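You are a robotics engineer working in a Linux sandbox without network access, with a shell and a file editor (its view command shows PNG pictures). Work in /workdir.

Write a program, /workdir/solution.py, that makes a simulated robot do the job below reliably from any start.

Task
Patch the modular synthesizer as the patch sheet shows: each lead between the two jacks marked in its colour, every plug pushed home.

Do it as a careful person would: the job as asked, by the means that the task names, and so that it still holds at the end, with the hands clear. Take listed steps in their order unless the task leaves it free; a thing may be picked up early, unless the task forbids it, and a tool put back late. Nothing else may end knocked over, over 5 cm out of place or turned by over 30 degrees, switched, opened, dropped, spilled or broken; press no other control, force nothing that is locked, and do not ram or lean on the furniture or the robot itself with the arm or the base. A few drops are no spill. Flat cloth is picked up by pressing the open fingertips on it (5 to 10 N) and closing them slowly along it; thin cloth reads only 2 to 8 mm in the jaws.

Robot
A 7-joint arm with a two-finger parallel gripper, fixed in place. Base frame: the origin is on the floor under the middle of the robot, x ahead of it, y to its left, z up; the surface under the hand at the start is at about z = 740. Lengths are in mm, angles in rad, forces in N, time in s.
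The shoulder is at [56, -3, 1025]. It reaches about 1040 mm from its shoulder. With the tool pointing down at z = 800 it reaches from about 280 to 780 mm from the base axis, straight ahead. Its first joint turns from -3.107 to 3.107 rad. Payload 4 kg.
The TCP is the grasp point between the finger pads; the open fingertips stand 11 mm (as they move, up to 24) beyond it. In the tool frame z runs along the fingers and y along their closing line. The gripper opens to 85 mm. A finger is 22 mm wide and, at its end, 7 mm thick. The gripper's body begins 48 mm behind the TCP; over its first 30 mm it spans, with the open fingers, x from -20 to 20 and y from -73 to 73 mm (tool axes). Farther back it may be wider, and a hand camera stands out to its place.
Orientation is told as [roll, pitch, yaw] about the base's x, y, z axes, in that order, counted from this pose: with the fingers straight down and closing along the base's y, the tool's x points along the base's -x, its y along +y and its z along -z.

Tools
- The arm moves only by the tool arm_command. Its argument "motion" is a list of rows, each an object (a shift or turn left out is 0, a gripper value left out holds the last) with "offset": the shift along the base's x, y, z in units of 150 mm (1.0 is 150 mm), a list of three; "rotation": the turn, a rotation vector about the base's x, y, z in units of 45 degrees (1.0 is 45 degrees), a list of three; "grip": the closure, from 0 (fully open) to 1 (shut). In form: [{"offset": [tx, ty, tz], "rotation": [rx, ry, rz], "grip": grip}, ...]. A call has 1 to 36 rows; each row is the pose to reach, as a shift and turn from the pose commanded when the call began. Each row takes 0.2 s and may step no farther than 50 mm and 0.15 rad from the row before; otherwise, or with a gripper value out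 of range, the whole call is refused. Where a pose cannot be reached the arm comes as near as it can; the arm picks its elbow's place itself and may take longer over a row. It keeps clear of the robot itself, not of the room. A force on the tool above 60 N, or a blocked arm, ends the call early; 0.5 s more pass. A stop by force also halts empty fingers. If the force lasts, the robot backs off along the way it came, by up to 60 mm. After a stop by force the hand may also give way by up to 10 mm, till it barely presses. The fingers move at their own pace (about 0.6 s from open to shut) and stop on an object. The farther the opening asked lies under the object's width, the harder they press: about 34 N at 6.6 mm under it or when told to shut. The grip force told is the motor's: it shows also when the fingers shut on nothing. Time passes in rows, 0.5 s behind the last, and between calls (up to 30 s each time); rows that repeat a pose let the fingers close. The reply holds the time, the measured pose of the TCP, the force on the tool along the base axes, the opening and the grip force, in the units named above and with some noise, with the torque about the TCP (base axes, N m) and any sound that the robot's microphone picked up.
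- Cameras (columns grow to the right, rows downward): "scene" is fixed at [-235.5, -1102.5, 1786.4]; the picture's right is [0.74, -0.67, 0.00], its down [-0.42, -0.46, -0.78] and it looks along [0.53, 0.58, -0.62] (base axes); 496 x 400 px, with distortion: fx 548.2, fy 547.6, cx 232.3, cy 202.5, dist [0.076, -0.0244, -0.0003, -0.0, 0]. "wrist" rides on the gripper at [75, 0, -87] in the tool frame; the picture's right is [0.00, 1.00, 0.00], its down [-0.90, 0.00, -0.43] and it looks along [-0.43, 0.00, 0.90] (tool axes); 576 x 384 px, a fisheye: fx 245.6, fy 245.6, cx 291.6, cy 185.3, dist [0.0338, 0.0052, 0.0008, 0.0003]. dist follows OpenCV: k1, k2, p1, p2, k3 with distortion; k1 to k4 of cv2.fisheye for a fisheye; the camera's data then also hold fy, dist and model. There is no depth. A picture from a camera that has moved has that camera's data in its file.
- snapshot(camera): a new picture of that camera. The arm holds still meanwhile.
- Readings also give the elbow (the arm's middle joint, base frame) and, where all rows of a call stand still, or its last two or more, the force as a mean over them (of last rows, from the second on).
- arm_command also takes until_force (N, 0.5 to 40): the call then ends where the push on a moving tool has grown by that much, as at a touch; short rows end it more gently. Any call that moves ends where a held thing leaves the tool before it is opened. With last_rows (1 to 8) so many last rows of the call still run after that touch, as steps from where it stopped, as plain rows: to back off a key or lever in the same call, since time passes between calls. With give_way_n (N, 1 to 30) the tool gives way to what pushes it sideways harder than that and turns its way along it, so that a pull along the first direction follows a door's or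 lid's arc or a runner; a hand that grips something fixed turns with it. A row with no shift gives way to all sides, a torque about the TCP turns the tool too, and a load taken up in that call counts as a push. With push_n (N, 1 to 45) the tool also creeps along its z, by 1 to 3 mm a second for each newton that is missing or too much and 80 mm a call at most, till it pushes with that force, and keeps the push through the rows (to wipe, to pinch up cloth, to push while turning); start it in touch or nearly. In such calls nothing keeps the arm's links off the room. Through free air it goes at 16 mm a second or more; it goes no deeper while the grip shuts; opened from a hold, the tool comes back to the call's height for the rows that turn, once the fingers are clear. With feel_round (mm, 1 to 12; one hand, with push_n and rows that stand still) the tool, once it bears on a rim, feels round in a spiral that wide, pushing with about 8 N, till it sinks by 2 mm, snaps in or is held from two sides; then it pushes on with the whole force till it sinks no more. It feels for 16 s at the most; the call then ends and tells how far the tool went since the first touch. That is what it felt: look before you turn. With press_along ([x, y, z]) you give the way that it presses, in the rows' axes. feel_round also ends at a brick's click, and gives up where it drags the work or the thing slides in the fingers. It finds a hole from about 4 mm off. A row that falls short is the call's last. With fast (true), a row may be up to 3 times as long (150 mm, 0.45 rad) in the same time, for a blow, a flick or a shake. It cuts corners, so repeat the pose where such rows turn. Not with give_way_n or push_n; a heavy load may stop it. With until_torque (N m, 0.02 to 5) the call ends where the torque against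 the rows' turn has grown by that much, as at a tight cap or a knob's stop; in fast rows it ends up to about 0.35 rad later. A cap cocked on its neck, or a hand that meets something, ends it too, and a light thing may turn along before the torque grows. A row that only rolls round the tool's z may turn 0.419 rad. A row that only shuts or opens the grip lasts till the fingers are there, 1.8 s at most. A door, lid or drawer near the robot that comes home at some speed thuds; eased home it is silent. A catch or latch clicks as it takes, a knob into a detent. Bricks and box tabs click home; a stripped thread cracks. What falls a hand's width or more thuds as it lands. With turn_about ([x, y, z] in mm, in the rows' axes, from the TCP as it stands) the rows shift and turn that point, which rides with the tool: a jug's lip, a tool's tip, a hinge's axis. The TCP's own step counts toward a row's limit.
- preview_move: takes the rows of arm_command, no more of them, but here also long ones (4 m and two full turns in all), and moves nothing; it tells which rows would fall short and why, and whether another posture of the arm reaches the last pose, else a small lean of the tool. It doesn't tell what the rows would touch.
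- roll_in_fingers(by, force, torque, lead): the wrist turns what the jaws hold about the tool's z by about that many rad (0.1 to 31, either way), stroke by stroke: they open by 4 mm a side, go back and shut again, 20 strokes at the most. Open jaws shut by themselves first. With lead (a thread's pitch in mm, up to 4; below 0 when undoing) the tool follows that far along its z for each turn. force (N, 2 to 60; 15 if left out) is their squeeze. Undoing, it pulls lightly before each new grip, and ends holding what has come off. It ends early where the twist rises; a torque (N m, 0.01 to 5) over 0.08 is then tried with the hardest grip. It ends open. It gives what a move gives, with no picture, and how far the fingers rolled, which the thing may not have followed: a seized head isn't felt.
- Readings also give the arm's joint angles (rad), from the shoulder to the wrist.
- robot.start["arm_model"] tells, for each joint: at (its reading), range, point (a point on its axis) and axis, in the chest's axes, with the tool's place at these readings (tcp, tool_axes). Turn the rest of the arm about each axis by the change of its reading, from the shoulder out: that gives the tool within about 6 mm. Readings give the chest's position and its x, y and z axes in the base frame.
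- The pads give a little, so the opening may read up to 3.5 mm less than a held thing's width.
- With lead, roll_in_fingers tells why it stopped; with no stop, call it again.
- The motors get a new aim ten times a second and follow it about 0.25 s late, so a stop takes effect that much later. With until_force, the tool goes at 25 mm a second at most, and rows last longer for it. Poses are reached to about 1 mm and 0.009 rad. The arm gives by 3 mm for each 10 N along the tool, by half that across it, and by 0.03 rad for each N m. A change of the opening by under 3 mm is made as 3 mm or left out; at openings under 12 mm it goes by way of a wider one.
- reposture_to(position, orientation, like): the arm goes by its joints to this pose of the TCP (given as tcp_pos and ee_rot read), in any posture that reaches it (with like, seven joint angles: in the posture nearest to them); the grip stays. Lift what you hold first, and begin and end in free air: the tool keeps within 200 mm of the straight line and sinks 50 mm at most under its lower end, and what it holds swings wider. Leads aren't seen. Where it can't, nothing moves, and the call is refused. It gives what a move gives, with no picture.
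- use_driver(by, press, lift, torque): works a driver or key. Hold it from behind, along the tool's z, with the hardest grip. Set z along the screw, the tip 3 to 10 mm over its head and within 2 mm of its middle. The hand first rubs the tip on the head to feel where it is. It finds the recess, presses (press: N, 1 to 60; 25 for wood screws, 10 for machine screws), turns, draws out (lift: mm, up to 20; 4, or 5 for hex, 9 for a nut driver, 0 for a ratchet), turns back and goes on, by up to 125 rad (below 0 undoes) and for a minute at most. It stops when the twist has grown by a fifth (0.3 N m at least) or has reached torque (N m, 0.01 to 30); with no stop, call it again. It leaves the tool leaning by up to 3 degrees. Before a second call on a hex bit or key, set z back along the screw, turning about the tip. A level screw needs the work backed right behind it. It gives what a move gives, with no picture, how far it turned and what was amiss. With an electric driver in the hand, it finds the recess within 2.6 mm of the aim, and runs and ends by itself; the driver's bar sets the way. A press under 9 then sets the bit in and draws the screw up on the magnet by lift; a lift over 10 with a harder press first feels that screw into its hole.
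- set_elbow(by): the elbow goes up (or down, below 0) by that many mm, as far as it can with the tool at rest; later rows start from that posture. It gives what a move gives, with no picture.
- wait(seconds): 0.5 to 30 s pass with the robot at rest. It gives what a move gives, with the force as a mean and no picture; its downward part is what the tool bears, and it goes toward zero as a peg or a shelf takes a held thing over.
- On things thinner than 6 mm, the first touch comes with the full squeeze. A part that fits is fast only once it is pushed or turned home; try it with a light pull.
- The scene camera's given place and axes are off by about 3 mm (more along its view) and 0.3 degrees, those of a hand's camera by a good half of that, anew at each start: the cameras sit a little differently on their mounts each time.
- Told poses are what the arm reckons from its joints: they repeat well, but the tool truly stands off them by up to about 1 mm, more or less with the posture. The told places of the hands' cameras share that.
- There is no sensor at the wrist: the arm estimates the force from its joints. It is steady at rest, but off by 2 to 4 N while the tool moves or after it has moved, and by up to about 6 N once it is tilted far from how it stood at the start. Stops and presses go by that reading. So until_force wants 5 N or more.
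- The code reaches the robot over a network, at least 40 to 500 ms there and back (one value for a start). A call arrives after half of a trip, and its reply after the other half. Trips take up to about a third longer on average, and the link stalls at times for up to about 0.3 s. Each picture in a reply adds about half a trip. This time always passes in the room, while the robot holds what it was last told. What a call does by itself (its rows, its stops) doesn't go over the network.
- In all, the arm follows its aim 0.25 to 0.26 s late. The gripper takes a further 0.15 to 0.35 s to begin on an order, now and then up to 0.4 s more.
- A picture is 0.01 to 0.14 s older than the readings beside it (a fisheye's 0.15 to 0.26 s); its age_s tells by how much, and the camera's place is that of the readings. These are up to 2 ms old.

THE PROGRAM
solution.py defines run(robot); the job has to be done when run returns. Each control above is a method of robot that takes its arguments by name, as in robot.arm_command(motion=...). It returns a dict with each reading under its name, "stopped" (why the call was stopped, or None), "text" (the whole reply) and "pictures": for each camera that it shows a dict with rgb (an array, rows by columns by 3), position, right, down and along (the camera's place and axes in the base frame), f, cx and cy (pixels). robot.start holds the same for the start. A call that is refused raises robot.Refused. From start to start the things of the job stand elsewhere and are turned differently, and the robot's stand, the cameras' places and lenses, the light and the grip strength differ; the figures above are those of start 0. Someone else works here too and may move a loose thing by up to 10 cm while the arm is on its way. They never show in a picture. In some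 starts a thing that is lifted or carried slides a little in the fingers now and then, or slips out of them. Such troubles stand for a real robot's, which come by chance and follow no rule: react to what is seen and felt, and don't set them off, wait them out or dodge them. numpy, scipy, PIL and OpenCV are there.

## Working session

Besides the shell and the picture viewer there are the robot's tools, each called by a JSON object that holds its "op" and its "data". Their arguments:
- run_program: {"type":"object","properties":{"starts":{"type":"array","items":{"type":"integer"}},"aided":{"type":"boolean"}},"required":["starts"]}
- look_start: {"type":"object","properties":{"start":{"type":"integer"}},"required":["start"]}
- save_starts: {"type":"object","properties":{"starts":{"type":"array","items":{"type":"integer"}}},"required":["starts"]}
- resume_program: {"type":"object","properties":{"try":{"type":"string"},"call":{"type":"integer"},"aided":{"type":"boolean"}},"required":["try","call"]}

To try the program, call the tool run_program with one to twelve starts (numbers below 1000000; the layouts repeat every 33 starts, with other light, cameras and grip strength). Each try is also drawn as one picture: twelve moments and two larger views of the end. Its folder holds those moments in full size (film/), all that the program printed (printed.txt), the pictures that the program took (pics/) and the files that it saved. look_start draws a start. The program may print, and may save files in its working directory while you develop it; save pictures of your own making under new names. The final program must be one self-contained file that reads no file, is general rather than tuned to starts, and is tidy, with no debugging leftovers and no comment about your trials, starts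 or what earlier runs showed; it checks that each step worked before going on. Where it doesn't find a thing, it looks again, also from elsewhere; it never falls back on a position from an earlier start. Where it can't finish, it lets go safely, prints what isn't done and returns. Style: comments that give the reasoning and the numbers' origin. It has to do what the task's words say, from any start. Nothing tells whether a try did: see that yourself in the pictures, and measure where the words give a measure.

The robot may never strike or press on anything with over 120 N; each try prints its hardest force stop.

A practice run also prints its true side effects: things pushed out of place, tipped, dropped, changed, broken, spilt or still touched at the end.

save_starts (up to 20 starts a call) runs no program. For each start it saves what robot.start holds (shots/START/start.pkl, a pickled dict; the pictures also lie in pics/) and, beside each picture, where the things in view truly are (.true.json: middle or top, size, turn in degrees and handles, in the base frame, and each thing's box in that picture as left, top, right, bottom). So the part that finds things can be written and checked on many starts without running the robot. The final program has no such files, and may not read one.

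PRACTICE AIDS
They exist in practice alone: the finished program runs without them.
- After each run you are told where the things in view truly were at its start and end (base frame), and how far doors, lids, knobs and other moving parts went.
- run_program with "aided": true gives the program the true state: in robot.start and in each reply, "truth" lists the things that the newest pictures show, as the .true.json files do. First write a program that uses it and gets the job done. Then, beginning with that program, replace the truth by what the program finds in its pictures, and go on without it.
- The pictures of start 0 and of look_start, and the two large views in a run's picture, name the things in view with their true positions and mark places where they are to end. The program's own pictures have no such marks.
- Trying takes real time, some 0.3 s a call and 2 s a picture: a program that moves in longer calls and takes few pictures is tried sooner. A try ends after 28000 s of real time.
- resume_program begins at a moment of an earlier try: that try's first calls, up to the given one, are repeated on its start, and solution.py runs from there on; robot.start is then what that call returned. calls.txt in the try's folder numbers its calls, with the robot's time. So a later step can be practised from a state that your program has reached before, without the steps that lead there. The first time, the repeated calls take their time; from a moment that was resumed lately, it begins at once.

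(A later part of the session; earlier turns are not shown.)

```bash
cd /workdir && wc -l src/*.py && cat src/d1_leads.py
```

```text
   12 src/a0_log.py
   57 src/a1_head.py
   46 src/a2_hand.py
   54 src/b1_view.py
   18 src/b2_colour.py
  158 src/c1_case.py
   52 src/c2_sheet.py
  307 src/d1_leads.py
  161 src/e_arm.py
   50 src/f_bench.py
  621 src/g_job.py
 1536 total
# ---- Finding plugs and cables -------------------------------------------------
MAP_Z = BOARD_Z + PLUG_R        # the height of a plug that lies on its board


def plug_parts(along, across):
    """Cover (0 to 1) of a plug's pin, barrel and tail; `along` counts from the barrel's middle to the pin."""
    def step(inside):
        return 0.5 + 0.5 * np.tanh(inside / 1.4)

    pin = step(2 - abs(across)) * step(PIN / 2 - abs(along - (BARREL + PIN) / 2))
    barrel = step(PLUG_R - abs(across)) * step(BARREL / 2 - abs(along))
    tail = step(np.interp(along, [-26, -14], [2, 4]) - abs(across)) * step(-BARREL / 2 - along)
    return pin, barrel, tail


def barrel_end(view, colour, track, where=True):
    """The row of a track of points at which a barrel's colour ends, or None."""
    way = TINTS[colour] - GREY
    share = ((tint(sample(view.rgb, view.pixel(track))) - GREY) @ way).mean(1) / (way @ way)
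    fall = -np.gradient(blur(share[None], 3)[0]) * where
    return fall.argmax() if fall.max() > 0.02 else None


def mesh(back, front, right, left):
    """(along, across) of a rectangle's points, a millimetre apart."""
    return np.meshgrid(np.arange(back, front + 0.5), np.arange(right, left + 0.5))


class Spot:
    """A barrel's middle with the way of its pin, or a point of a cable with the way to its plug.

    `pitch` counts downward."""

    def __init__(self, middle, heading, pitch=0.0):
        self.middle, self.heading, self.pitch = np.array(middle, float), heading, pitch
        self.axis = np.cos(pitch) * unit(heading) - np.sin(pitch) * UP

    def point(self, along, across=0.0, sight=-UP):
        """Across is to the left, and square to the line of `sight`."""
        along, across = np.broadcast_arrays(along, across)
        left = np.cross(self.axis, sight)
        return self.middle + along[..., None] * self.axis + across[..., None] * left / np.linalg.norm(left)

    def underside(self):
        """Height of a barrel's lowest point."""
        return self.middle[2] - PLUG_R * np.cos(self.pitch) - BARREL / 2 * abs(np.sin(self.pitch))

    def shifted(self, along):
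        return Spot(self.point(along), self.heading, self.pitch)

    def distance(self, point):
        return np.linalg.norm((self.middle - point)[:2])


class Ground:
    """A hand-camera picture laid flat at the height of the plugs, a pixel to the millimetre."""

    def __init__(self, view, centre, half, solids):
        self.eye, self.corner = view.pos, np.asarray(centre)[:2] - half
        x, y = np.meshgrid(*2 * [np.arange(2.0 * half)])
        pixels = view.pixel(np.dstack([x + self.corner[0], y + self.corner[1], np.full_like(x, MAP_Z)]))
        seen = sample(view.clear, pixels)
        self.seen = seen.astype(np.float32)
        for corners in solids:      # where the sight ends on something else than the table
            cv2.fillConvexPoly(seen, cv2.convexHull(self.index(corners).round().astype(np.int32)), 0)
        table = seen > 0
        self.rgb = sample(blur(view.rgb, 0.7), pixels)
        tints = tint(self.rgb)
        greyish = table & (np.linalg.norm(tints - GREY, axis=2) < 0.14)
        if greyish.sum() > 2000:    # the table gives the white balance
            tints -= np.median(tints[greyish], 0) - GREY

        # Leads are thin, so a wide median gives the surface under them. Off the table,
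        # that surface continues its surroundings, and fades to the panel's grey.
        weight = table.astype(np.float32)
        around = (blur(tints * weight[..., None], 6) + 1e-4 * GREY) / (blur(weight, 6)[..., None] + 1e-4)
        filled = np.clip(128.5 + 100 * np.where(table[..., None], tints, around), 0, 255).astype(np.uint8)
        surface = np.dstack([cv2.medianBlur(filled[..., i].copy(), 31) for i in (0, 1)]).astype(np.float32) / 100 - 1.28

        # Each pixel is that surface blended with one other thing: a lead in its full
        # colour, a lead paled by gloss, or plain table or wood.
        excess = tints - surface

        def length(vectors):
            return np.hypot(vectors[..., 0], vectors[..., 1])

        def misfit(target, most):
            way = np.float32(target) - surface
            share = np.clip(np.einsum("ijk,ijk->ij", excess, way) / (length(way) ** 2 + 1e-6), 0, most)
            return length(excess - share[..., None] * way)

        misfits = {colour: np.minimum(misfit(full, 1.6), misfit(GREY + 0.72 * (full - GREY), 1.2) + 0.02)
                   for colour, full in TINTS.items()}
        grey = misfit(GREY, 1.15)
        least = np.min([*misfits.values(), grey, misfit(WOOD, 1.15)], 0)

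        def share(target, off):
            contrast = np.maximum(length(np.float32(target) - surface), 0.3)
            return self.seen * np.minimum(length(excess) / contrast, 1) * np.exp(-((off - least) / 0.05) ** 2)

        self.share = {colour: share(full, misfits[colour]) for colour, full in TINTS.items()}
        self.metal = share(GREY, grey) * weight * (length(surface - np.float32(GREY)) > 0.2)    # pins show on wood

        # Boards are convex, so the hull of their wood also covers leads and glare on them.
        woody = (blur(tints, 1) - GREY) @ (WOOD - GREY) > 0.35 * np.sum((WOOD - GREY) ** 2)
        wood = (woody & table & (np.max(list(self.share.values()), 0) < 0.55)).astype(np.uint8)
        for step, size in ((cv2.MORPH_OPEN, 7), (cv2.MORPH_CLOSE, 17)):
            wood = cv2.morphologyEx(wood, step, disc(size))
        self.board = np.zeros_like(weight)
        for outline in cv2.findContours(wood, cv2.RETR_EXTERNAL, cv2.CHAIN_APPROX_SIMPLE)[0]:
            if cv2.contourArea(outline) > 1500:
                cv2.fillConvexPoly(self.board, cv2.convexHull(outline), 1)

    def index(self, points):
        """Where the lines of sight through these points meet the map."""
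        sight = np.asarray(points) - self.eye
        scale = (MAP_Z - self.eye[2]) / np.minimum(sight[..., 2:], -15)
        return self.eye[:2] - self.corner + scale * sight[..., :2]

    def at(self, layer, points):
        return sample(layer, self.index(points))


class Sight:
    """The leads in space, from the maps of one or more pictures of the table round `centre`."""

    def __init__(self, views, bench, centre, half):
        self.bench, self.centre, self.half = bench, centre, half
        self.grounds = [Ground(view, centre, half + 70, bench.solids()) for view in views]

    def at(self, layers, points):
        return np.array([ground.at(layer, points) for ground, layer in zip(self.grounds, layers)])

    @cached_property
    def tops(self):
        """For each colour, a map (1.5 mm to the pixel) of the greatest height at which all pictures show it."""
        steps = np.arange(-self.half, self.half, 1.5)
        x, y = np.meshgrid(self.centre[0] + steps, self.centre[1] + steps)
        tops = {colour: np.zeros(x.shape, np.float32) for colour in TINTS}
        layers = {colour: [ground.share[colour] + 1 - ground.seen for ground in self.grounds] for colour in TINTS}
        for z in np.arange(TABLE_Z + 1.5, HIGH_Z + 12, 3):
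            where = [np.float32(ground.index(np.dstack([x, y, np.full_like(x, z)]))) for ground in self.grounds]
            seen = sum(sample(ground.seen, xy) for ground, xy in zip(self.grounds, where)) > 1.9
            for colour, top in tops.items():
                shares = [cv2.remap(layer, xy, None, cv2.INTER_LINEAR, borderValue=1)
                          for layer, xy in zip(layers[colour], where)]
                top[seen & (np.min(shares, 0) > 0.42)] = z
        return tops

    def cluttered(self, points, above, colours):
        """Whether a lead of these colours passes over some of these points, higher than `above`."""
        where = ((points - self.centre)[..., :2] + self.half) / 1.5
        return any((sample(self.tops[colour], where.round()) > above).sum() > 6 for colour in colours)

    def on_board(self, points):
        """The share of these points that lie over a board."""
        points = np.array(points) * [1, 1, 0] + BOARD_Z * UP
        return np.median([ground.at(ground.board, points).mean() for ground in self.grounds])

    def level(self, spot):
        return BOARD_Z if self.on_board(spot.point(*mesh(-5, 5, -2, 2))) > 0.5 else TABLE_Z

    def cluttered(self, points, top, colours):
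        """Whether a lead of these colours passes through the space from the points up to `top`."""
        space = points + np.arange(0, max(top - points[..., 2].min(), 1), 2)[:, None, None, None] * UP
        return any((self.shares(colour, space).min(0) > 0.45).sum() > 8 for colour in colours)

    def patches(self, layers, plug, along, across):
        """Each picture's layer round a plug, as if seen square on."""
        return np.array([ground.at(layer, plug.point(along, across, plug.middle - ground.eye))
                         for ground, layer in zip(self.grounds, layers)])

    def plugs(self, colour, heights=(MAP_Z,), pitch=0.0):
        """The loose plugs of this colour, the best match first.

        Medians over the pictures drop what only one of them puts at a place."""
        # A thin lead of a cool colour blurs with wood into the grey of a pin.
        warm = (TINTS[colour] - WOOD) @ (GREY - WOOD) < 0
        layers = [ground.share[colour] - warm * ground.metal for ground in self.grounds]
        steps = np.arange(-self.half, self.half, 2.0)
        box = np.stack(np.meshgrid(self.centre[0] + steps, self.centre[1] + steps, heights), -1)
        blobs = np.median(self.at([blur(layer.clip(0), 3.5) - blur(layer, 9) for layer in layers], box), 0)
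        best = blobs.max(2)
        peaks = zip(*np.nonzero((best == cv2.dilate(best, np.ones((9, 9)))) & (best > 0.05)))
        peaks = [box[peak][blobs[peak].argmax()] for peak in sorted(peaks, key=lambda peak: -best[peak])]
        peaks = [peak for peak in peaks if self.bench.distance(peak) > 6][:25]
        guesses = [guess for peak in peaks for guess in self._guesses(layers, peak)]
        fits, tried = [], []
        self.notes = []
        for _, guess in sorted(guesses, key=lambda guess: -guess[0]):
            guess = Spot(guess.middle, guess.heading, pitch)
            new = all(np.linalg.norm(guess.point(20) - other.point(20)) > 3 for other in tried)
            if new and len(tried) < 8 and self._shows_plug(layers, guess, 0.6):
                tried.append(guess)
                fits.append(self._refine(layers, guess))
        found = []
        for match, plug in sorted(fits, key=lambda fit: -fit[0]):
            ok = self._shows_plug(layers, plug, 1.0)
            self.notes.append((match, *self.last, plug))
            if match > 0.7 and ok and all(plug.distance(other.middle) > 12 for other in found):
                found.append(plug)
        return found

    def _shows_plug(self, layers, plug, strictness):
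        """A bent cable matches nearly as well. Only at a plug does the colour end,
        and grow wider than a cable or carry a pin."""
        def fused(along, across):
            return np.median(self.patches(layers, plug, along, across), 0)

        turn = np.linspace(-2, 2, 25)
        beyond = fused(BARREL / 2 + 11 * np.cos(turn), 11 * np.sin(turn)).max()
        tail = fused(*mesh(-36, -24, -7, 7)).clip(0)
        depth, width = np.median(tail.max(0)), np.median(tail.sum(0))
        barrel = np.percentile(fused(*mesh(-11, 11, -7, 7)).clip(0).sum(0), 25)
        front = fused(*mesh(17, 25, -6, 6)).mean(1)
        pin = front[[0, 1, -2, -1]].mean() - front[5:8].mean()
        self.last = (depth, beyond / (depth + 1e-3), barrel, barrel / (width + 1e-3), pin)
        return (depth > 0.25 * strictness and beyond * strictness < 0.6 * depth
                and (barrel > 1.3 * strictness * width or pin > 0.25 * strictness))

    def _guesses(self, layers, near):
        """The level plugs that match best near a point, as (correlation, plug): one by its
        barrel, and one by its pin and tail, since gloss can make a barrel look like wood."""
        pin, barrel, tail = plug_parts(*mesh(-28, 30, -10, 10))
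        around = Spot(near, 0).point(*mesh(-60, 60, -60, 60))
        fused = np.median(self.at(layers, around), 0)
        headings = range(0, 360, 10)
        # Room for a shift of 12 mm back, 22 mm ahead and 6 mm aside.
        turned = [cv2.warpAffine(fused, cv2.getRotationMatrix2D((60, 60), degrees, 1), (121, 121))[44:77, 20:113]
                  for degrees in headings]
        for shape in (barrel + tail, 0.3 * barrel + tail - pin):
            scores = np.array([cv2.matchTemplate(patch, np.float32(shape), cv2.TM_CCOEFF_NORMED) for patch in turned])
            turn, row, col = np.unravel_index(scores.argmax(), scores.shape)
            heading = rad(headings[turn])
            yield scores.max(), Spot(Spot(near, heading).point(col - 12.0, row - 6.0), heading)

    def _refine(self, layers, plug):
        """Fit a plug's place in space to all pictures, as (match, plug).

        Light and gloss shade each part in a way of its own, anew in each picture."""
        along, across = mesh(-28, 30, -10, 10)
        pin, barrel, tail = plug_parts(along, across)
        parts = [np.ones_like(pin), pin, tail, barrel, barrel * across, barrel * across ** 2]
        basis = np.linalg.qr(np.column_stack([part.ravel() for part in parts]))[0]
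        level = self.level(plug)

        def moved(p):
            x, y, turn, z, pitch = np.append(p, [0, 0])[:5]
            return Spot(plug.middle + [x, y, z], wrap(plug.heading + turn / 15), plug.pitch + pitch / 15)

        def misfit(p):
            patches = self.patches(layers, moved(p), along, across).reshape(len(layers), -1)
            patches -= patches.mean(1, keepdims=True)
            patches /= np.linalg.norm(patches, axis=1, keepdims=True) + 1e-3
            # A plug tends to lie level on the surface, and cannot sink into it.
            afloat = moved(p).underside() - level
            habits = [0.06 * np.tanh(afloat / 6), 0.08 * np.clip(afloat + 2, -4, 0), 0.15 * moved(p).pitch]
            return np.append(patches - patches @ basis @ basis.T, habits)

        def slopes(p):
            return np.column_stack([misfit(p + h) - misfit(p - h) for h in 0.5 * np.eye(len(p))])

        # One picture alone tells neither height nor pitch.
        result = least_squares(misfit, np.zeros(5 if len(layers) > 1 else 3), slopes, max_nfev=10, xtol=1e-2)
        return 1 - np.sum(result.fun[:-3] ** 2) / len(layers), moved(result.x)

    def settled(self, plug):
        """The plug laid level and onto the surface, if it is within the errors of sight of that."""
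        # The drooping tail reads as 2.5 degrees of upward pitch.
        pitch = plug.pitch + rad(2.5)
        plug = Spot(plug.middle, plug.heading, pitch if abs(pitch) > rad(6) else 0.0)
        afloat = plug.underside() - self.level(plug)
        return Spot(plug.middle - afloat * (afloat < 5) * UP, plug.heading, plug.pitch)

    def cable(self, colour, plug, length):
        """The plug's cable as far as it shows, a spot every 5 mm.

        The 150 most promising ways are followed at once, so that a hidden
        stretch or a crossing does not lead the search astray."""
        layers = []
        for ground in self.grounds:     # where another lead shows, this one may lie under it
            hidden = 0.4 * blur(np.minimum(sum(ground.share.values()), 0.7), 1.5)
            layers.append(np.log(np.clip(np.maximum(ground.share[colour], hidden), 0.06, 0.7) / 0.06))
        turns = np.array([(0, 0)] + [size * unit(i * np.pi / 4)[:2] for size in (0.12, 0.3, 0.55) for i in range(8)])
        start = plug.point(-BARREL / 2 - BOOT) + np.array(list(product((-2, 0, 2), repeat=3)))
        paths, ways, scores = start[:, None], np.tile(-plug.axis, (len(start), 1)), np.zeros(len(start))
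        for _ in range(int(length / 5)):
            left = np.cross(UP, ways)
            left /= np.linalg.norm(left, axis=1, keepdims=True) + 1e-6
            ways = ways[:, None] + turns @ np.stack([left, np.cross(ways, left)], 1)
            ways /= np.linalg.norm(ways, axis=2, keepdims=True)
            ends = paths[:, -1:] + 5 * ways
            seen = self.at(layers, [ends, ends - 2.5 * ways]).mean((0, 1))
            scores = (scores[:, None] + seen - 1.3 * (turns ** 2).sum(1) - 3 * (ends[..., 2] < TABLE_Z - 2)).ravel()
            ends, ways, best = ends.reshape(-1, 3), ways.reshape(-1, 3), np.argsort(-scores)[:1000]
            cells = np.column_stack([ends[best] / 1.5, 4 * ways[best]]).round()
            best = best[np.sort(np.unique(cells, axis=0, return_index=True)[1])[:150]]
            paths = np.concatenate([paths[best // len(turns)], ends[best, None]], 1)
            ways, scores = ways[best], scores[best]
        path = paths[0]
        shown = np.median(self.at([ground.share[colour] for ground in self.grounds], path), 0) > 0.25
        path = path[:max(np.argmax(np.cumsum(shown - 0.6)) + 1, 2)]
        back = -np.gradient(blur(path, 1e-3, 1.2), axis=0)
        return [Spot(point, np.arctan2(way[1], way[0]), -np.arctan2(way[2], np.hypot(*way[:2])))
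                for point, way in zip(path, back)]
```

```bash
cd /workdir && cat src/g_job.py
```

```text
# ---- The job ----------------------------------------------------------------------
TABLE_FRONT = 265.0     # the table reaches at least this far out from the panel
CARRY_Z = 905.0         # fingertips and plug pass 20 mm above the case
GRIP_AT = -3.0          # behind the barrel's middle: the pads then stop 6 mm short of the panel
TIP_AT = BARREL / 2 + PIN
TWIST, NOD = rad(6), rad(2)
OPENING = 18.0          # 3.5 mm to spare on each side of a barrel
STANDS_OUT = 4.5        # a plug that is home shows -1 to 3 mm of pin, one before its catch 7 mm
# Three viewpoints (u, d) round a place, not in one line, so that cables of any direction show their height.
STEREO = ((-115, 45), (0, -35), (115, 45))
# Where to look for a lost plug, as (u, d) on its own side: before the panel, then the boards.
SEARCH = ((50, 80), (290, -20), (420, 20), (280, 130), (-150, 80), (300, -130), (-340, -20))


class Grip:
    """The hand round a spot of a plug or cable, the fingertips `depth` below it.

    `tilt` counts from square to the spot's axis. `level` is the surface under it."""

    def __init__(self, spot, level, tilt, depth):
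        self.spot, self.level, self.tilt, self.depth = spot, level, tilt, depth
        self.pose = Pose(spot.middle - depth * UP, spot.heading, tilt - spot.pitch)
        # Leaning lowers one corner of the 22 mm wide fingertips, which meets a surface first.
        self.corner = 11 * np.sin(abs(self.pose.tilt))

    def at(self, spot):
        return Grip(spot, self.level, self.tilt, self.depth)


class Socket:
    """A held plug at a hole; `middle` is the barrel's middle in the tool frame."""

    def __init__(self, hole, heading, middle, tilt=0.0, roll=0.0):
        self.hole, self.heading, self.middle, self.tilt, self.roll = hole, heading, middle, tilt, roll
        self.inward = unit(heading)
        self.tip = middle + TIP_AT * np.array([np.cos(tilt), 0, np.sin(tilt)])

    def leaning(self, tilt, roll):
        return Socket(self.hole, self.heading, self.middle, tilt, roll)

    def pose(self, depth, twist=0.0, nod=0.0):
        """The hand's pose with the pin's tip so deep in the hole."""
        return Pose.placing(self.tip, self.hole + depth * self.inward, self.heading, self.tilt + nod, self.roll + twist)

    def depth(self, pose):
        return (pose.point(self.tip) - self.hole) @ self.inward


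class Job:
    def __init__(self, robot):
        self.robot, self.arm, self.bench = robot, Arm(robot), Bench()
        self.patch = {}         # jack: colour, as the sheet has it
        self.lying = {}         # colour: where its loose plugs were last seen
        self.errors = []        # where holes truly were, from where the camera put them
        self.in_vain = []       # places where a closer look or the fingers found nothing to hold
        self.taken = None       # the grip by which the held plug was taken up

    # -- Looking around --
    def find_case(self):
        """From the scene camera and the hand camera; failing that, from all round."""
        bench, arm = self.bench, self.arm
        pictures = self.robot.start["pictures"]
        scene, hand = View(pictures["scene"]), View(pictures["wrist"])
        found = bench.find_case(scene) or bench.find_case(hand)
        for bearing in rad([0, -50, 50, -25, 25]):
            if found:
                return
            arm.unwind(Pose(arm.shoulder + 400 * unit(bearing) + 45 * UP, bearing, rad(30)))
            found = bench.find_case(arm.look()) or bench.find_case(arm.look("scene"))
        if not found:
            raise Trouble("the synthesizer was not found")

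    def read_sheet(self):
        """Look beside and behind the case, from above the sheet's top, until its dots read."""
        arm, case = self.arm, self.bench.case
        for u, back in ((400, 290), (400, 370), (500, 320), (300, 320), (-400, 300), (0, 400)):
            target = case.point(u, -260, 1065)
            poses = (Pose(target - back * unit(heading), heading, rad(50))
                     for heading in case.heading + rad([0, -12, 12, -25, 25, -40, 40]))
            pose = next((pose for pose in poses if arm.reaches(pose) and arm.elbow_out(pose)), None)
            if pose is None:
                continue
            arm.unwind(pose)
            arm.move(hold=1)
            view = arm.look()
            _, sheet = sweep(view, SHEET, case.point(u, 0, 0), case.heading + rad(np.arange(-36, 37, 3)),
                             np.arange(-100, 420, 6), SHEET_LEAN)
            score, sheet = align(view, SHEET, sheet, 210, 745, 1040)
            log(f"sheet {score:.2f} {case.local([*sheet.xy, 740]).round()}")
            self.patch = read_patch(view, sheet) if score > 0.65 else None
            if self.patch:
                self.bench.sheet = sheet
                return
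        raise Trouble("the patch sheet could not be read")

    def look_down(self, point, viewpoints=STEREO):
        """The leads round a point, seen from above it with the fingers out of the way."""
        arm, case, views = self.arm, self.bench.case, []
        eyes = [np.append(point[:2], 1035) + u * case.right - d * case.inward for u, d in viewpoints]
        for eye in min(eyes, eyes[::-1], key=lambda eyes: np.linalg.norm(eyes[0] - arm.aim.tips)):
            arm.move(self.aloft(), Pose.placing(CAMERA_AT, eye, case.heading, rad(10)), opening=85, hold=1)
            views.append(arm.look())
        return Sight(views, self.bench, np.append(point[:2], 0) - 50 * case.inward, 190)

    def aloft(self):
        return self.arm.aim.at_height(max(CARRY_Z, self.arm.aim.tips[2]))

    def face_panel(self, u, **options):
        """Look down along the panel at `u`, and renew the case's place."""
        arm, bench = self.arm, self.bench
        for tilt, out, z in ((10, 125, CARRY_Z), (25, 150, CARRY_Z), (25, 150, 1000)):
            arm.move(self.aloft(), Pose(bench.case.point(u, out, z), bench.case.heading, rad(tilt)), hold=1, **options)
            view, was = arm.look(), bench.case.xy
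            if not (bench.track_case(view) or bench.find_case(view)):
                bench.find_case(arm.look("scene"))
            elif np.linalg.norm(bench.case.xy - was) < 25:      # else it was moved: look from the right place
                return view
        raise Trouble("the panel is not where it was")

    def survey(self):
        for u in (-290, 320):
            sight = self.look_down(self.bench.case.point(u, -50, 0), [(0, 30)])
            for colour in TINTS:
                plugs = sight.plugs(colour)
                if plugs:
                    self.lying[colour] = np.mean([plug.middle for plug in plugs[:2]], 0)

    def anchors(self, colour):
        """The plugs of this colour that are in their jacks."""
        case = self.bench.case
        return [Spot(case.jack(k) - BARREL / 2 * case.inward, case.heading)
                for k, plugged in self.bench.plugged.items() if plugged == colour]

    def untried(self, spot):
        return all(spot.distance(place) > 12 for place in self.in_vain)

    def find_plugs(self, colour):
        """The loose plugs of this colour, the inner one first, and the sight that shows them."""
        case = self.bench.case

        def look(place):
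            sight = self.look_down(place)
            plugs = filter(self.untried, sight.plugs(colour, np.arange(TABLE_Z + 4, TABLE_Z + 50, 3)))
            log("notes " + " ".join(f"{np.round(m[:-1], 2)} {case.local(m[-1].middle).round()} {np.degrees(m[-1].pitch):.0f}" for m in sight.notes[:3] if m[0] > 0.7 and m[2] < 0.6))
            return [sight.settled(plug) for plug in plugs][:2 - len(self.anchors(colour))], sight

        last = self.lying.get(colour, case.point(400, -50, 0))
        side = np.sign(case.local(last)[0])
        for place in [last] + [case.point(side * u, d, 0) for u, d in SEARCH]:
            plugs, sight = look(place)
            if plugs and plugs[0].distance(place) > 120:        # a slanting view: look again from above
                plugs, sight = look(plugs[0].middle)
            if plugs:
                plugs.sort(key=lambda plug: abs(case.local(plug.middle)[0]))
                self.lying[colour] = np.mean([plug.middle for plug in plugs], 0)
                log(f"found {colour} " + " ".join(f"{case.local(p.middle).round()} h{np.degrees(wrap(p.heading - case.heading)):.0f} p{np.degrees(p.pitch):.0f}" for p in plugs))
                break
        return plugs, sight

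    def gap(self, view, jack):
        """How much bare pin shows at a jack, or None where its plug is not in it."""
        outs = np.arange(30, -8, -0.25)
        ridge = self.bench.case.point(jack * PITCH + np.array([-2, 0, 2]), outs[:, None], jack_z(jack) + 5)
        end = barrel_end(view, self.patch[jack], ridge, outs < 14)
        barrel = tint(sample(view.rgb, view.pixel(ridge[outs > 14])))
        log(f"gap {jack} {None if end is None else outs[end]} {np.median(off_colour(barrel, self.patch[jack])):.2f}")
        return outs[end] - 1 if end is not None and np.median(off_colour(barrel, self.patch[jack])) < 0.18 else None

    def slip(self, view, colour, middle, tilt):
        """How far the held plug's shoulder shows ahead of where it should be."""
        axis, up = np.array([np.cos(tilt), 0, np.sin(tilt)]), np.array([np.sin(tilt), 0, -np.cos(tilt)])
        along = np.arange(2, 26, 0.25)
        # The camera looks back at the plug, so the shoulder's lower rim, beside the pin,
        # bounds it. That rim lies in shade, and its colour fades 1.3 mm early.
        rim = middle - 4.4 * up + along[:, None, None] * axis + np.outer([-3.3, 3.3], [0, 1, 0])
        end = barrel_end(view, colour, view.tcp + rim @ view.tool_axes.T)
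        return np.inf if end is None else along[end] + 1.3 - BARREL / 2

    # -- Planning --
    def order(self):
        """The jacks in the order of work, lead by lead.

        Beside one upper plug the fingers can lean away to reach a lower jack; between
        two they cannot. Leads nearer the case go first, so that none is drawn over another."""
        place = {colour: self.bench.case.local(point)[0] for colour, point in self.lying.items()}
        place = {colour: place.get(colour, 500.0) for colour in TINTS}
        # Of a lead's two jacks, the one nearer its board comes first: the free end is dragged less.
        jacks = {colour: sorted((k for k in self.patch if self.patch[k] == colour),
                                key=lambda k: -k * place[colour]) for colour in TINTS}

        def cost(colours):
            turn = {k: i for i, k in enumerate(k for colour in colours for k in jacks[colour])}
            hemmed = [sum(turn.get(k + step, 99) < turn[k] for step in (-1, 1)) for k in turn if k % 2 == 0]
            crossed = sum(place[a] / place[b] > 1 for a, b in combinations(colours, 2))
            swaps = sum(place[a] * place[b] < 0 for a, b in zip(colours, colours[1:]))
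            return 100 * hemmed.count(2) + 1.5 * hemmed.count(1) + crossed + 0.1 * swaps

        return [k for colour in min(permutations(TINTS), key=cost) for k in jacks[colour]]

    def has_room(self, spot, sight, colour, width):
        """Whether the fingers would take in no other lead here, and come down on none within `width`."""
        def strip(right, left):
            return spot.point(*mesh(-12, 12, right, left))

        pads, low = np.concatenate([strip(9, width), strip(-width, -9)]), spot.middle[2] - 12
        return not (sight.cluttered(strip(-9, 9), low, set(TINTS) - {colour}) or sight.cluttered(pads, low, TINTS))

    def fits(self, pose, margin):
        return self.arm.reaches(pose) and all(
            self.bench.clearance(pose.raised(by), OPENING) > margin for by in (0, 45, 90))

    def plan_grip(self, plug, sight, colour, fussy=True, margin=7):
        """The wrist leans back by 10 degrees, since it has to clear the panel later.
        More lean lifts the pads off a lying plug, so it is a last resort."""
        spot = plug.shifted(GRIP_AT)
        on_board = sight.on_board(spot.point(*mesh(-14, 14, -18, 18))) > 0.02
        if not -0.4 < plug.pitch < 0.6 or fussy and not self.has_room(spot, sight, colour, 19):
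            return None
        for tilt in (10,) if fussy else (10, 15):
            grip = Grip(spot, sight.level(plug), rad(tilt), 5)
            # The pads must reach 2.5 mm past the axis before a corner meets the surface.
            if spot.middle[2] - grip.corner - (BOARD_Z if on_board else TABLE_Z) > 2.5 and self.fits(grip.pose, margin):
                return grip
        return None

    def plan_pinches(self, spot, sight, colour, width=19):
        """The grips by which a cable can be pinched at this spot."""
        flat = Spot(spot.middle, spot.heading)
        stepped = spot.middle[2] < BOARD_Z + 3 and 0.02 < sight.on_board(flat.point(*mesh(-14, 14, -18, 18))) < 0.9
        if stepped or abs(spot.pitch) > 0.8 or not self.untried(spot) or not self.has_room(flat, sight, colour, width):
            return []
        grips = (Grip(flat, sight.level(flat), rad(tilt), 8) for tilt in (5, -8, 18))
        return [grip for grip in grips if self.fits(grip.pose.at_height(max(grip.pose.tips[2], grip.level)), 10)]

    def plan_drag(self, plug, sight, colour):
        """Where to pinch the plug's cable, where to draw it, and where the plug will then lie; or None."""
        case, anchors = self.bench.case, self.anchors(colour)
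        moored = set(self.bench.plugged.values()) - {colour}
        options = [(length + 0.5 * abs(turn) + index, grip, rad(turn), length, 5 * index)
                   for index, spot in list(enumerate(sight.cable(colour, plug, 200)))[5::3]
                   for grip in self.plan_pinches(spot, sight, colour)
                   for turn in (0, 12, -12, 25, -25, 45, -45, 70, -70, 100, -100) for length in range(30, 220, 15)]
        tried = {}
        for _, grip, turn, length, used in sorted(options, key=lambda option: option[0]):
            start = Spot([*grip.spot.middle[:2], MAP_Z], grip.spot.heading + turn)
            end = start.point(-length)
            if case.local(end)[1] > TABLE_FRONT - 25 or any(
                    np.linalg.norm(end - anchor.point(-22)) > LEAD - used - 30 for anchor in anchors):
                continue
            # The plug trails the pinch like a drawbar.
            bar, trailing = plug.distance(start.middle), plug.middle
            for pinch in np.linspace(start.middle, end, 12):
                heading = np.arctan2(*(trailing - pinch)[1::-1])
                trailing = pinch + bar * unit(heading)
            key = (*(trailing[:2] / 6).round(), round(heading / 0.15))
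            if key not in tried:
                tried[key] = self.plan_grip(sight.settled(Spot(trailing - 8 * UP, heading)), sight, colour, margin=16)
            if tried[key] and not sight.cluttered(start.point(*mesh(-length - 12, 0, -12, 12)), TABLE_Z, moored):
                drawn = Pose(end, heading, grip.tilt)
                if self.fits(drawn, 10) and self.fits(drawn.shifted((start.middle - end) / 2), 8):
< truncated lines 261-321 >
...     cable = [(5 * i, spot) for plug in plugs for i, spot in enumerate(sight.cable(colour, plug, 200))]
        plan = self.plan_lift(cable, sight, colour)
        if plan is None and anchors:
            sight = self.look_down(anchors[0].point(-80))
            cable = [(LEAD - 5 * i, Spot(spot.middle, spot.heading + np.pi, -spot.pitch))
                     for i, spot in enumerate(sight.cable(colour, anchors[0], LEAD))]
            plan = self.plan_lift(cable, sight, colour)
        if plan is None:
            return False
        grip, way = plan
        log("fish " + " ".join(str(case.local(pose.tips).round()) for pose in way))
        self.pinch(grip)
        self.lying[colour] = way[-2].tips
        if self.arm.move(*way, step=20, until_force=10):
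            self.in_vain.append(grip.spot.middle)
            raise Trouble(f"the {colour} lead is caught")
        self.let_go()
        return True

    def aim_at(self, plug, grip, colour):
        """Hover over the plug, and set the grip by a close look."""
        for _ in range(3):
            self.hover(grip)
            close = Sight([self.arm.look()], self.bench, plug.middle, 40)
            seen = [other for other in close.plugs(colour, plug.middle[2:], plug.pitch)
                    if other.distance(plug.middle) < 14 and abs(wrap(other.heading - plug.heading)) < 0.4]
            if not seen:
                self.in_vain.append(plug.middle)
                break
            moved, plug = seen[0].distance(plug.middle), seen[0]
            log(f"hover moved {moved:.1f} m{close.notes[0][0]:.2f}")
            grip = grip.at(plug.shifted(GRIP_AT))
            if not self.fits(grip.pose, 3):
                raise Trouble(f"no room for the hand at the {colour} plug")
            if moved < 7:
                return grip
        raise Trouble(f"the {colour} plug is not where it was seen")

    def pick(self, grip):
        """Take the plug; returns its middle in the tool frame."""
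        arm, plug = self.arm, grip.spot.shifted(-GRIP_AT)
        touch = self.touch_down(grip) or TABLE_Z
        # Touch tells the surface's height better than sight does.
        rise = touch - grip.corner - grip.level
        if plug.underside() > grip.level + 1 or rise > 2.5 or rise < -2.5 and touch > TABLE_Z + grip.corner + 2.5:
            rise = 0.0
        if touch > grip.spot.middle[2] + rise - 2:
            raise Trouble("a finger came down on something")
        arm.move(grip.pose.at_height(max(touch + 0.5, grip.pose.tips[2] + rise)))
        arm.move(opening=0)
        if not self.holds_plug():
            raise Trouble(f"the fingers closed to {arm.width:.1f} mm, not on one plug")
        middle = (plug.middle + rise * UP - arm.pose.tcp) @ arm.pose.axes
        log(f"picked w={arm.width} touch {touch:.1f} r {rise:.1f} m {middle.round(1)} tilt {np.degrees(grip.tilt):.0f}")
        return middle * [1, 0, 1]

    def carry(self, grip):
        """Up, then out from beside the case, so that the cable does not wrap round its corner."""
        case, up = self.bench.case, grip.pose.at_height(CARRY_Z)
        self.arm.move(up, up.shifted(-max(0, 50 - case.local(up.tips)[1]) * case.inward), step=30)

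    def lean(self, socket, tilts):
        """Set the hand's lean at the jack so that it has room for a twist to either side."""
        def room(lean):
            poses = [socket.leaning(*lean).pose(PIN, twist) for twist in (-TWIST, TWIST)]
            if not all(self.arm.reaches(pose) for pose in poses):
                return -1
            return min(3, *(self.bench.clearance(pose, 15) for pose in poses))

        lean = max(product(tilts, rad([0, 5, -5, 15, -15, 20, -20, 25, -25])), key=room)
        log(f"room {room(lean):.1f} lean {np.degrees(lean).round()}")
        if room(lean) < 1:
            raise Trouble("no room for the fingers at the jack")
        return socket.leaning(*lean)

    def socket(self, jack, middle):
        hole = self.bench.case.jack(jack) + (np.median(self.errors, 0) if self.errors else 0)
        return Socket(hole, self.bench.case.heading, middle)

    def insert(self, jack, grip, middle):
        """Bring the held plug into its jack; true if it was heard to snap home."""
        arm, colour = self.arm, self.patch[jack]
        self.carry(grip)
        for spiral in (5, 8):
            view = self.face_panel(110 * np.sign(self.bench.case.local(grip.spot.middle)[0]), step=30)
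            slip = self.slip(view, colour, middle, grip.tilt)
            log(f"slip {slip:.1f} w={arm.width}")
            if not self.holds_plug() or abs(slip) > 4:
                raise Trouble(f"the {colour} plug has slipped in the fingers")
            socket = self.socket(jack, middle + slip * np.array([np.cos(grip.tilt), 0, np.sin(grip.tilt)]))
            socket = self.lean(socket, [grip.tilt])
            arm.move(socket.pose(-45).at_height(CARRY_Z), socket.pose(-10).at_height(CARRY_Z - 15), step=30)
            if arm.move(socket.pose(-10), socket.pose(-5), step=5, hold=1, until_force=14):
                arm.move(socket.pose(-10).at_height(CARRY_Z), step=20)
                raise Trouble("the hand met something before the jack")
            rest = arm.force
            # The case slides from about 13 N on, so the hole is sought with less.
            arm.move(push_n=9, feel_round=spiral, press_along=socket.inward.tolist())
            depth = socket.depth(arm.pose)
            log(f"felt {jack} depth {depth:.1f} off {((arm.pose.point(socket.tip) - self.bench.case.jack(jack)) @ self.bench.case.axes.T).round(1)} {arm.heard}")
            if not self.holds_plug():
                raise Trouble(f"the {colour} plug has left the fingers")
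            if depth > 5:
                socket.hole = arm.pose.point(socket.tip) - depth * socket.inward
                snapped = self.seat(socket, rest)
                if snapped or socket.depth(arm.pose) > PIN - 3:
                    self.errors.append(socket.hole - self.bench.case.jack(jack))
                    self.release(jack)
                    return snapped
            arm.move(socket.pose(-10), socket.pose(-10).at_height(CARRY_Z), step=12)
        raise Trouble(f"the {colour} plug did not find its jack")

    def regrip(self, jack, gap):
        """Take hold of a plug that stands out of its jack by `gap`, and seat it."""
        arm = self.arm
        self.bench.plugged.pop(jack, None)
        # In the air the pads can reach well past the barrel's axis.
        socket = self.lean(self.socket(jack, np.array([-GRIP_AT, 0, FINGERTIP - 4])), rad([10, 30, 50]))
        pose = socket.pose(PIN - gap)
        above = pose.shifted(-45 * pose.axes[:, 2])
        arm.move(self.aloft(), above.at_height(max(CARRY_Z, above.tips[2])), opening=17)
        if arm.move(above, pose, step=5, hold=1, until_force=10):
            raise Trouble("the hand met something at the jack")
        rest = arm.force
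        arm.move(opening=0)
        if not self.holds_plug():
            raise Trouble(f"the fingers closed to {arm.width:.1f} mm, not on one plug")
        self.seat(socket, rest)
        self.release(jack)

    def seat(self, socket, rest):
        """Twist the plug to and fro under a steady push until it snaps home; true if it did.

        Friction on the pin can hold more than the case's feet do, and the twist
        takes it away. The arm is the spring (about 6 mm to 10 N), so the case can
        never be pushed farther than the arm is sent."""
        arm, start = self.arm, socket.depth(self.arm.pose)

        def twist(swings, ahead):
            phases = np.arange(1, 6 * swings + 1) * np.pi / 3
            arm.move(*(socket.pose(start, TWIST * np.sin(phase), NOD * np.sin(phase * 2 / 3) * (swings > 1))
                       .shifted(ahead) for phase in phases), hold=1)
            log(f"seat ahead {(ahead @ self.bench.case.axes.T).round(1)} F {((arm.force - rest) @ self.bench.case.axes.T).round(1)} depth {socket.depth(arm.pose):.1f} {arm.heard}")

        def toward(push):
            """The shift that brings the push to so many newtons, with no side force."""
            return np.clip(0.5 * (arm.force - rest + push * socket.inward), -3, 3)

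        ahead = 7.5 * (socket.inward + 0.25 * UP)       # a level push also bears down, by about this share
        for push in (11, 12, 13, 14, 15):
            if "snap" in arm.heard or socket.depth(arm.pose) > PIN + 4:
                break
            twist(3, ahead)
            ahead += toward(9 if "snap" in arm.heard else push)
        snapped = "snap" in arm.heard
        if snapped:
            twist(1, ahead)     # the catch takes before the shoulder touches
        arm.move(socket.pose(socket.depth(arm.pose)))
        return snapped

    def release(self, jack):
        """Let go of a plug in its jack, and draw the fingers back along themselves."""
        arm = self.arm
        self.bench.plugged[jack], self.taken = self.patch[jack], None
        arm.move(opening=15)
        arm.move(arm.aim.shifted(-60 * arm.aim.axes[:, 2]), step=20)

    def holds_plug(self):
        return 8.5 < self.arm.width < 12.5

    def put_back(self, grip):
        """Lay a held plug down where it came from; there was room for the fingers there."""
        arm, case = self.arm, self.bench.case
        aloft = self.aloft()
        arm.move(aloft, aloft.shifted(-max(0, 70 - case.local(aloft.tips)[1]) * case.inward),
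                 grip.pose.at_height(CARRY_Z), grip.pose.raised(25), step=25)
        arm.move(grip.pose.raised(2), step=4, until_force=7)

    def let_go(self):
        self.arm.move(opening=max(OPENING, self.arm.opening))
        self.arm.move(self.aloft(), step=25)

    def recover(self):
        """Empty the hand and lift it; each step is tried even if the one before failed."""
        steps = [self.let_go, self.let_go]
        if self.taken and self.holds_plug():
            steps.insert(0, partial(self.put_back, self.taken))
        self.taken = None
        for step in steps:
            with suppress(Trouble):
                step()

    def tidy_posture(self):
        """Long sweeps wind the arm's first and third joints against each other."""
        arm, case = self.arm, self.bench.case
        if abs(arm.joints[2]) > 1.2 or abs(arm.joints[6] - arm.twist(arm.pose)) > 1.2:
            pose = Pose(case.point(case.local(arm.aim.tips)[0] / 2, 0, 1000), case.heading)
            arm.move(self.aloft(), arm.aim.at_height(1000))
            arm.unwind(pose)

    # -- The whole --
    def mend(self, jack):
        """Look at a jack and push its plug home if it stands out; true where a plug is home."""
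        for pushes in range(3):
            # A cable may hide the plug from one side.
            gaps = (self.gap(self.face_panel(jack * PITCH + aside), jack) for aside in (0, 25, -25))
            gap = next((gap for gap in gaps if gap is not None), None)
            if gap is None:
                self.bench.plugged.pop(jack, None)
                return False
            self.bench.plugged[jack] = self.patch[jack]
            if gap < STANDS_OUT:
                return True
            if pushes < 2:
                self.regrip(jack, gap)
        raise Trouble(f"the {self.patch[jack]} plug does not go home")

    def fetch(self, colour, stir):
        """A loose plug's grip. The lead is first moved into the open where needed, or where `stir` asks."""
        for moves in range(5):
            plugs, sight = self.find_plugs(colour)
            for plug in plugs:
                grip = None if stir and not moves else self.plan_grip(plug, sight, colour)
                if grip:
                    return self.aim_at(plug, grip, colour)
                plan = self.plan_drag(plug, sight, colour) if moves < 4 else None
                if plan:
                    self.lying[colour] = plan[2]
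                    self.drag(*plan[:2])
                    break
            else:
                if moves > 2 or not self.fish_out(colour, plugs, sight):
                    break
        for plug in plugs:
            grip = self.plan_grip(plug, sight, colour, fussy=False)
            if grip:
                return self.aim_at(plug, grip, colour)
        self.in_vain.clear()
        raise Trouble(f"no way to take a loose {colour} plug" if plugs else f"no loose {colour} plug was found")

    def plug_in(self, jack, look_first):
        """One plug, from the table into its jack, in up to six tries."""
        case, colour = self.bench.case, self.patch[jack]
        self.in_vain.clear()
        for failures in range(6):
            try:
                self.tidy_posture()
                if look_first and self.mend(jack):
                    return
                grip = self.fetch(colour, stir=failures in (2, 4))
                middle = self.pick(grip)
                self.taken, look_first = grip, True     # a try that fails now may leave the plug in the jack
                if self.insert(jack, grip, middle):
                    # Plugging one end draws the other to about here.
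                    self.lying[colour] = case.point(240 * np.sign(case.local(grip.spot.middle)[0]), 50, 0)
                    return
            except Trouble as trouble:
                print(f"{colour} lead, jack {jack + 8} from the left: {trouble}")
                log(f"TROUBLE {trouble}")
                self.recover()

    def unfinished(self):
        """The jacks whose plugs do not show home. From straight above, no plug hides another."""
        jacks = []
        for middle in (-5, 0, 5):
            view = self.face_panel(middle * PITCH, opening=85)
            gaps = {k: self.gap(view, k) for k in self.patch if abs(k - middle) <= 2}
            jacks += [k for k, gap in gaps.items() if gap is None or gap > STANDS_OUT]
        return jacks

    def patch_all(self):
        """Do the whole job; returns the jacks that are left undone."""
        self.find_case()
        self.read_sheet()
        case = self.bench.case
        self.arm.unwind(Pose(case.point(0, 40, 1040), case.heading))
        self.face_panel(-110)
        self.survey()
        left = self.order()
        log(left)
        for again in range(3):
            for jack in left:
                log(f"==== jack {jack} {self.patch[jack]}")
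                self.plug_in(jack, look_first=again > 0)
            log("==== check")
            left = self.unfinished()
            if not left:
                break
        return left


def run(robot):
    job = Job(robot)
    try:
        left = [f"{job.patch[k]} plug in jack {k + 8} from the left" for k in job.patch_all()]
        print("Not seen home: " + ", ".join(left) if left else "All 14 plugs are home.")
    except Trouble as trouble:
        print(f"Stopped with {len(job.bench.plugged)} of 14 plugs in their jacks: {trouble}")
        job.recover()
    with suppress(Trouble):
        job.arm.move(job.arm.aim.at_height(max(1000, job.arm.aim.tips[2])))
```

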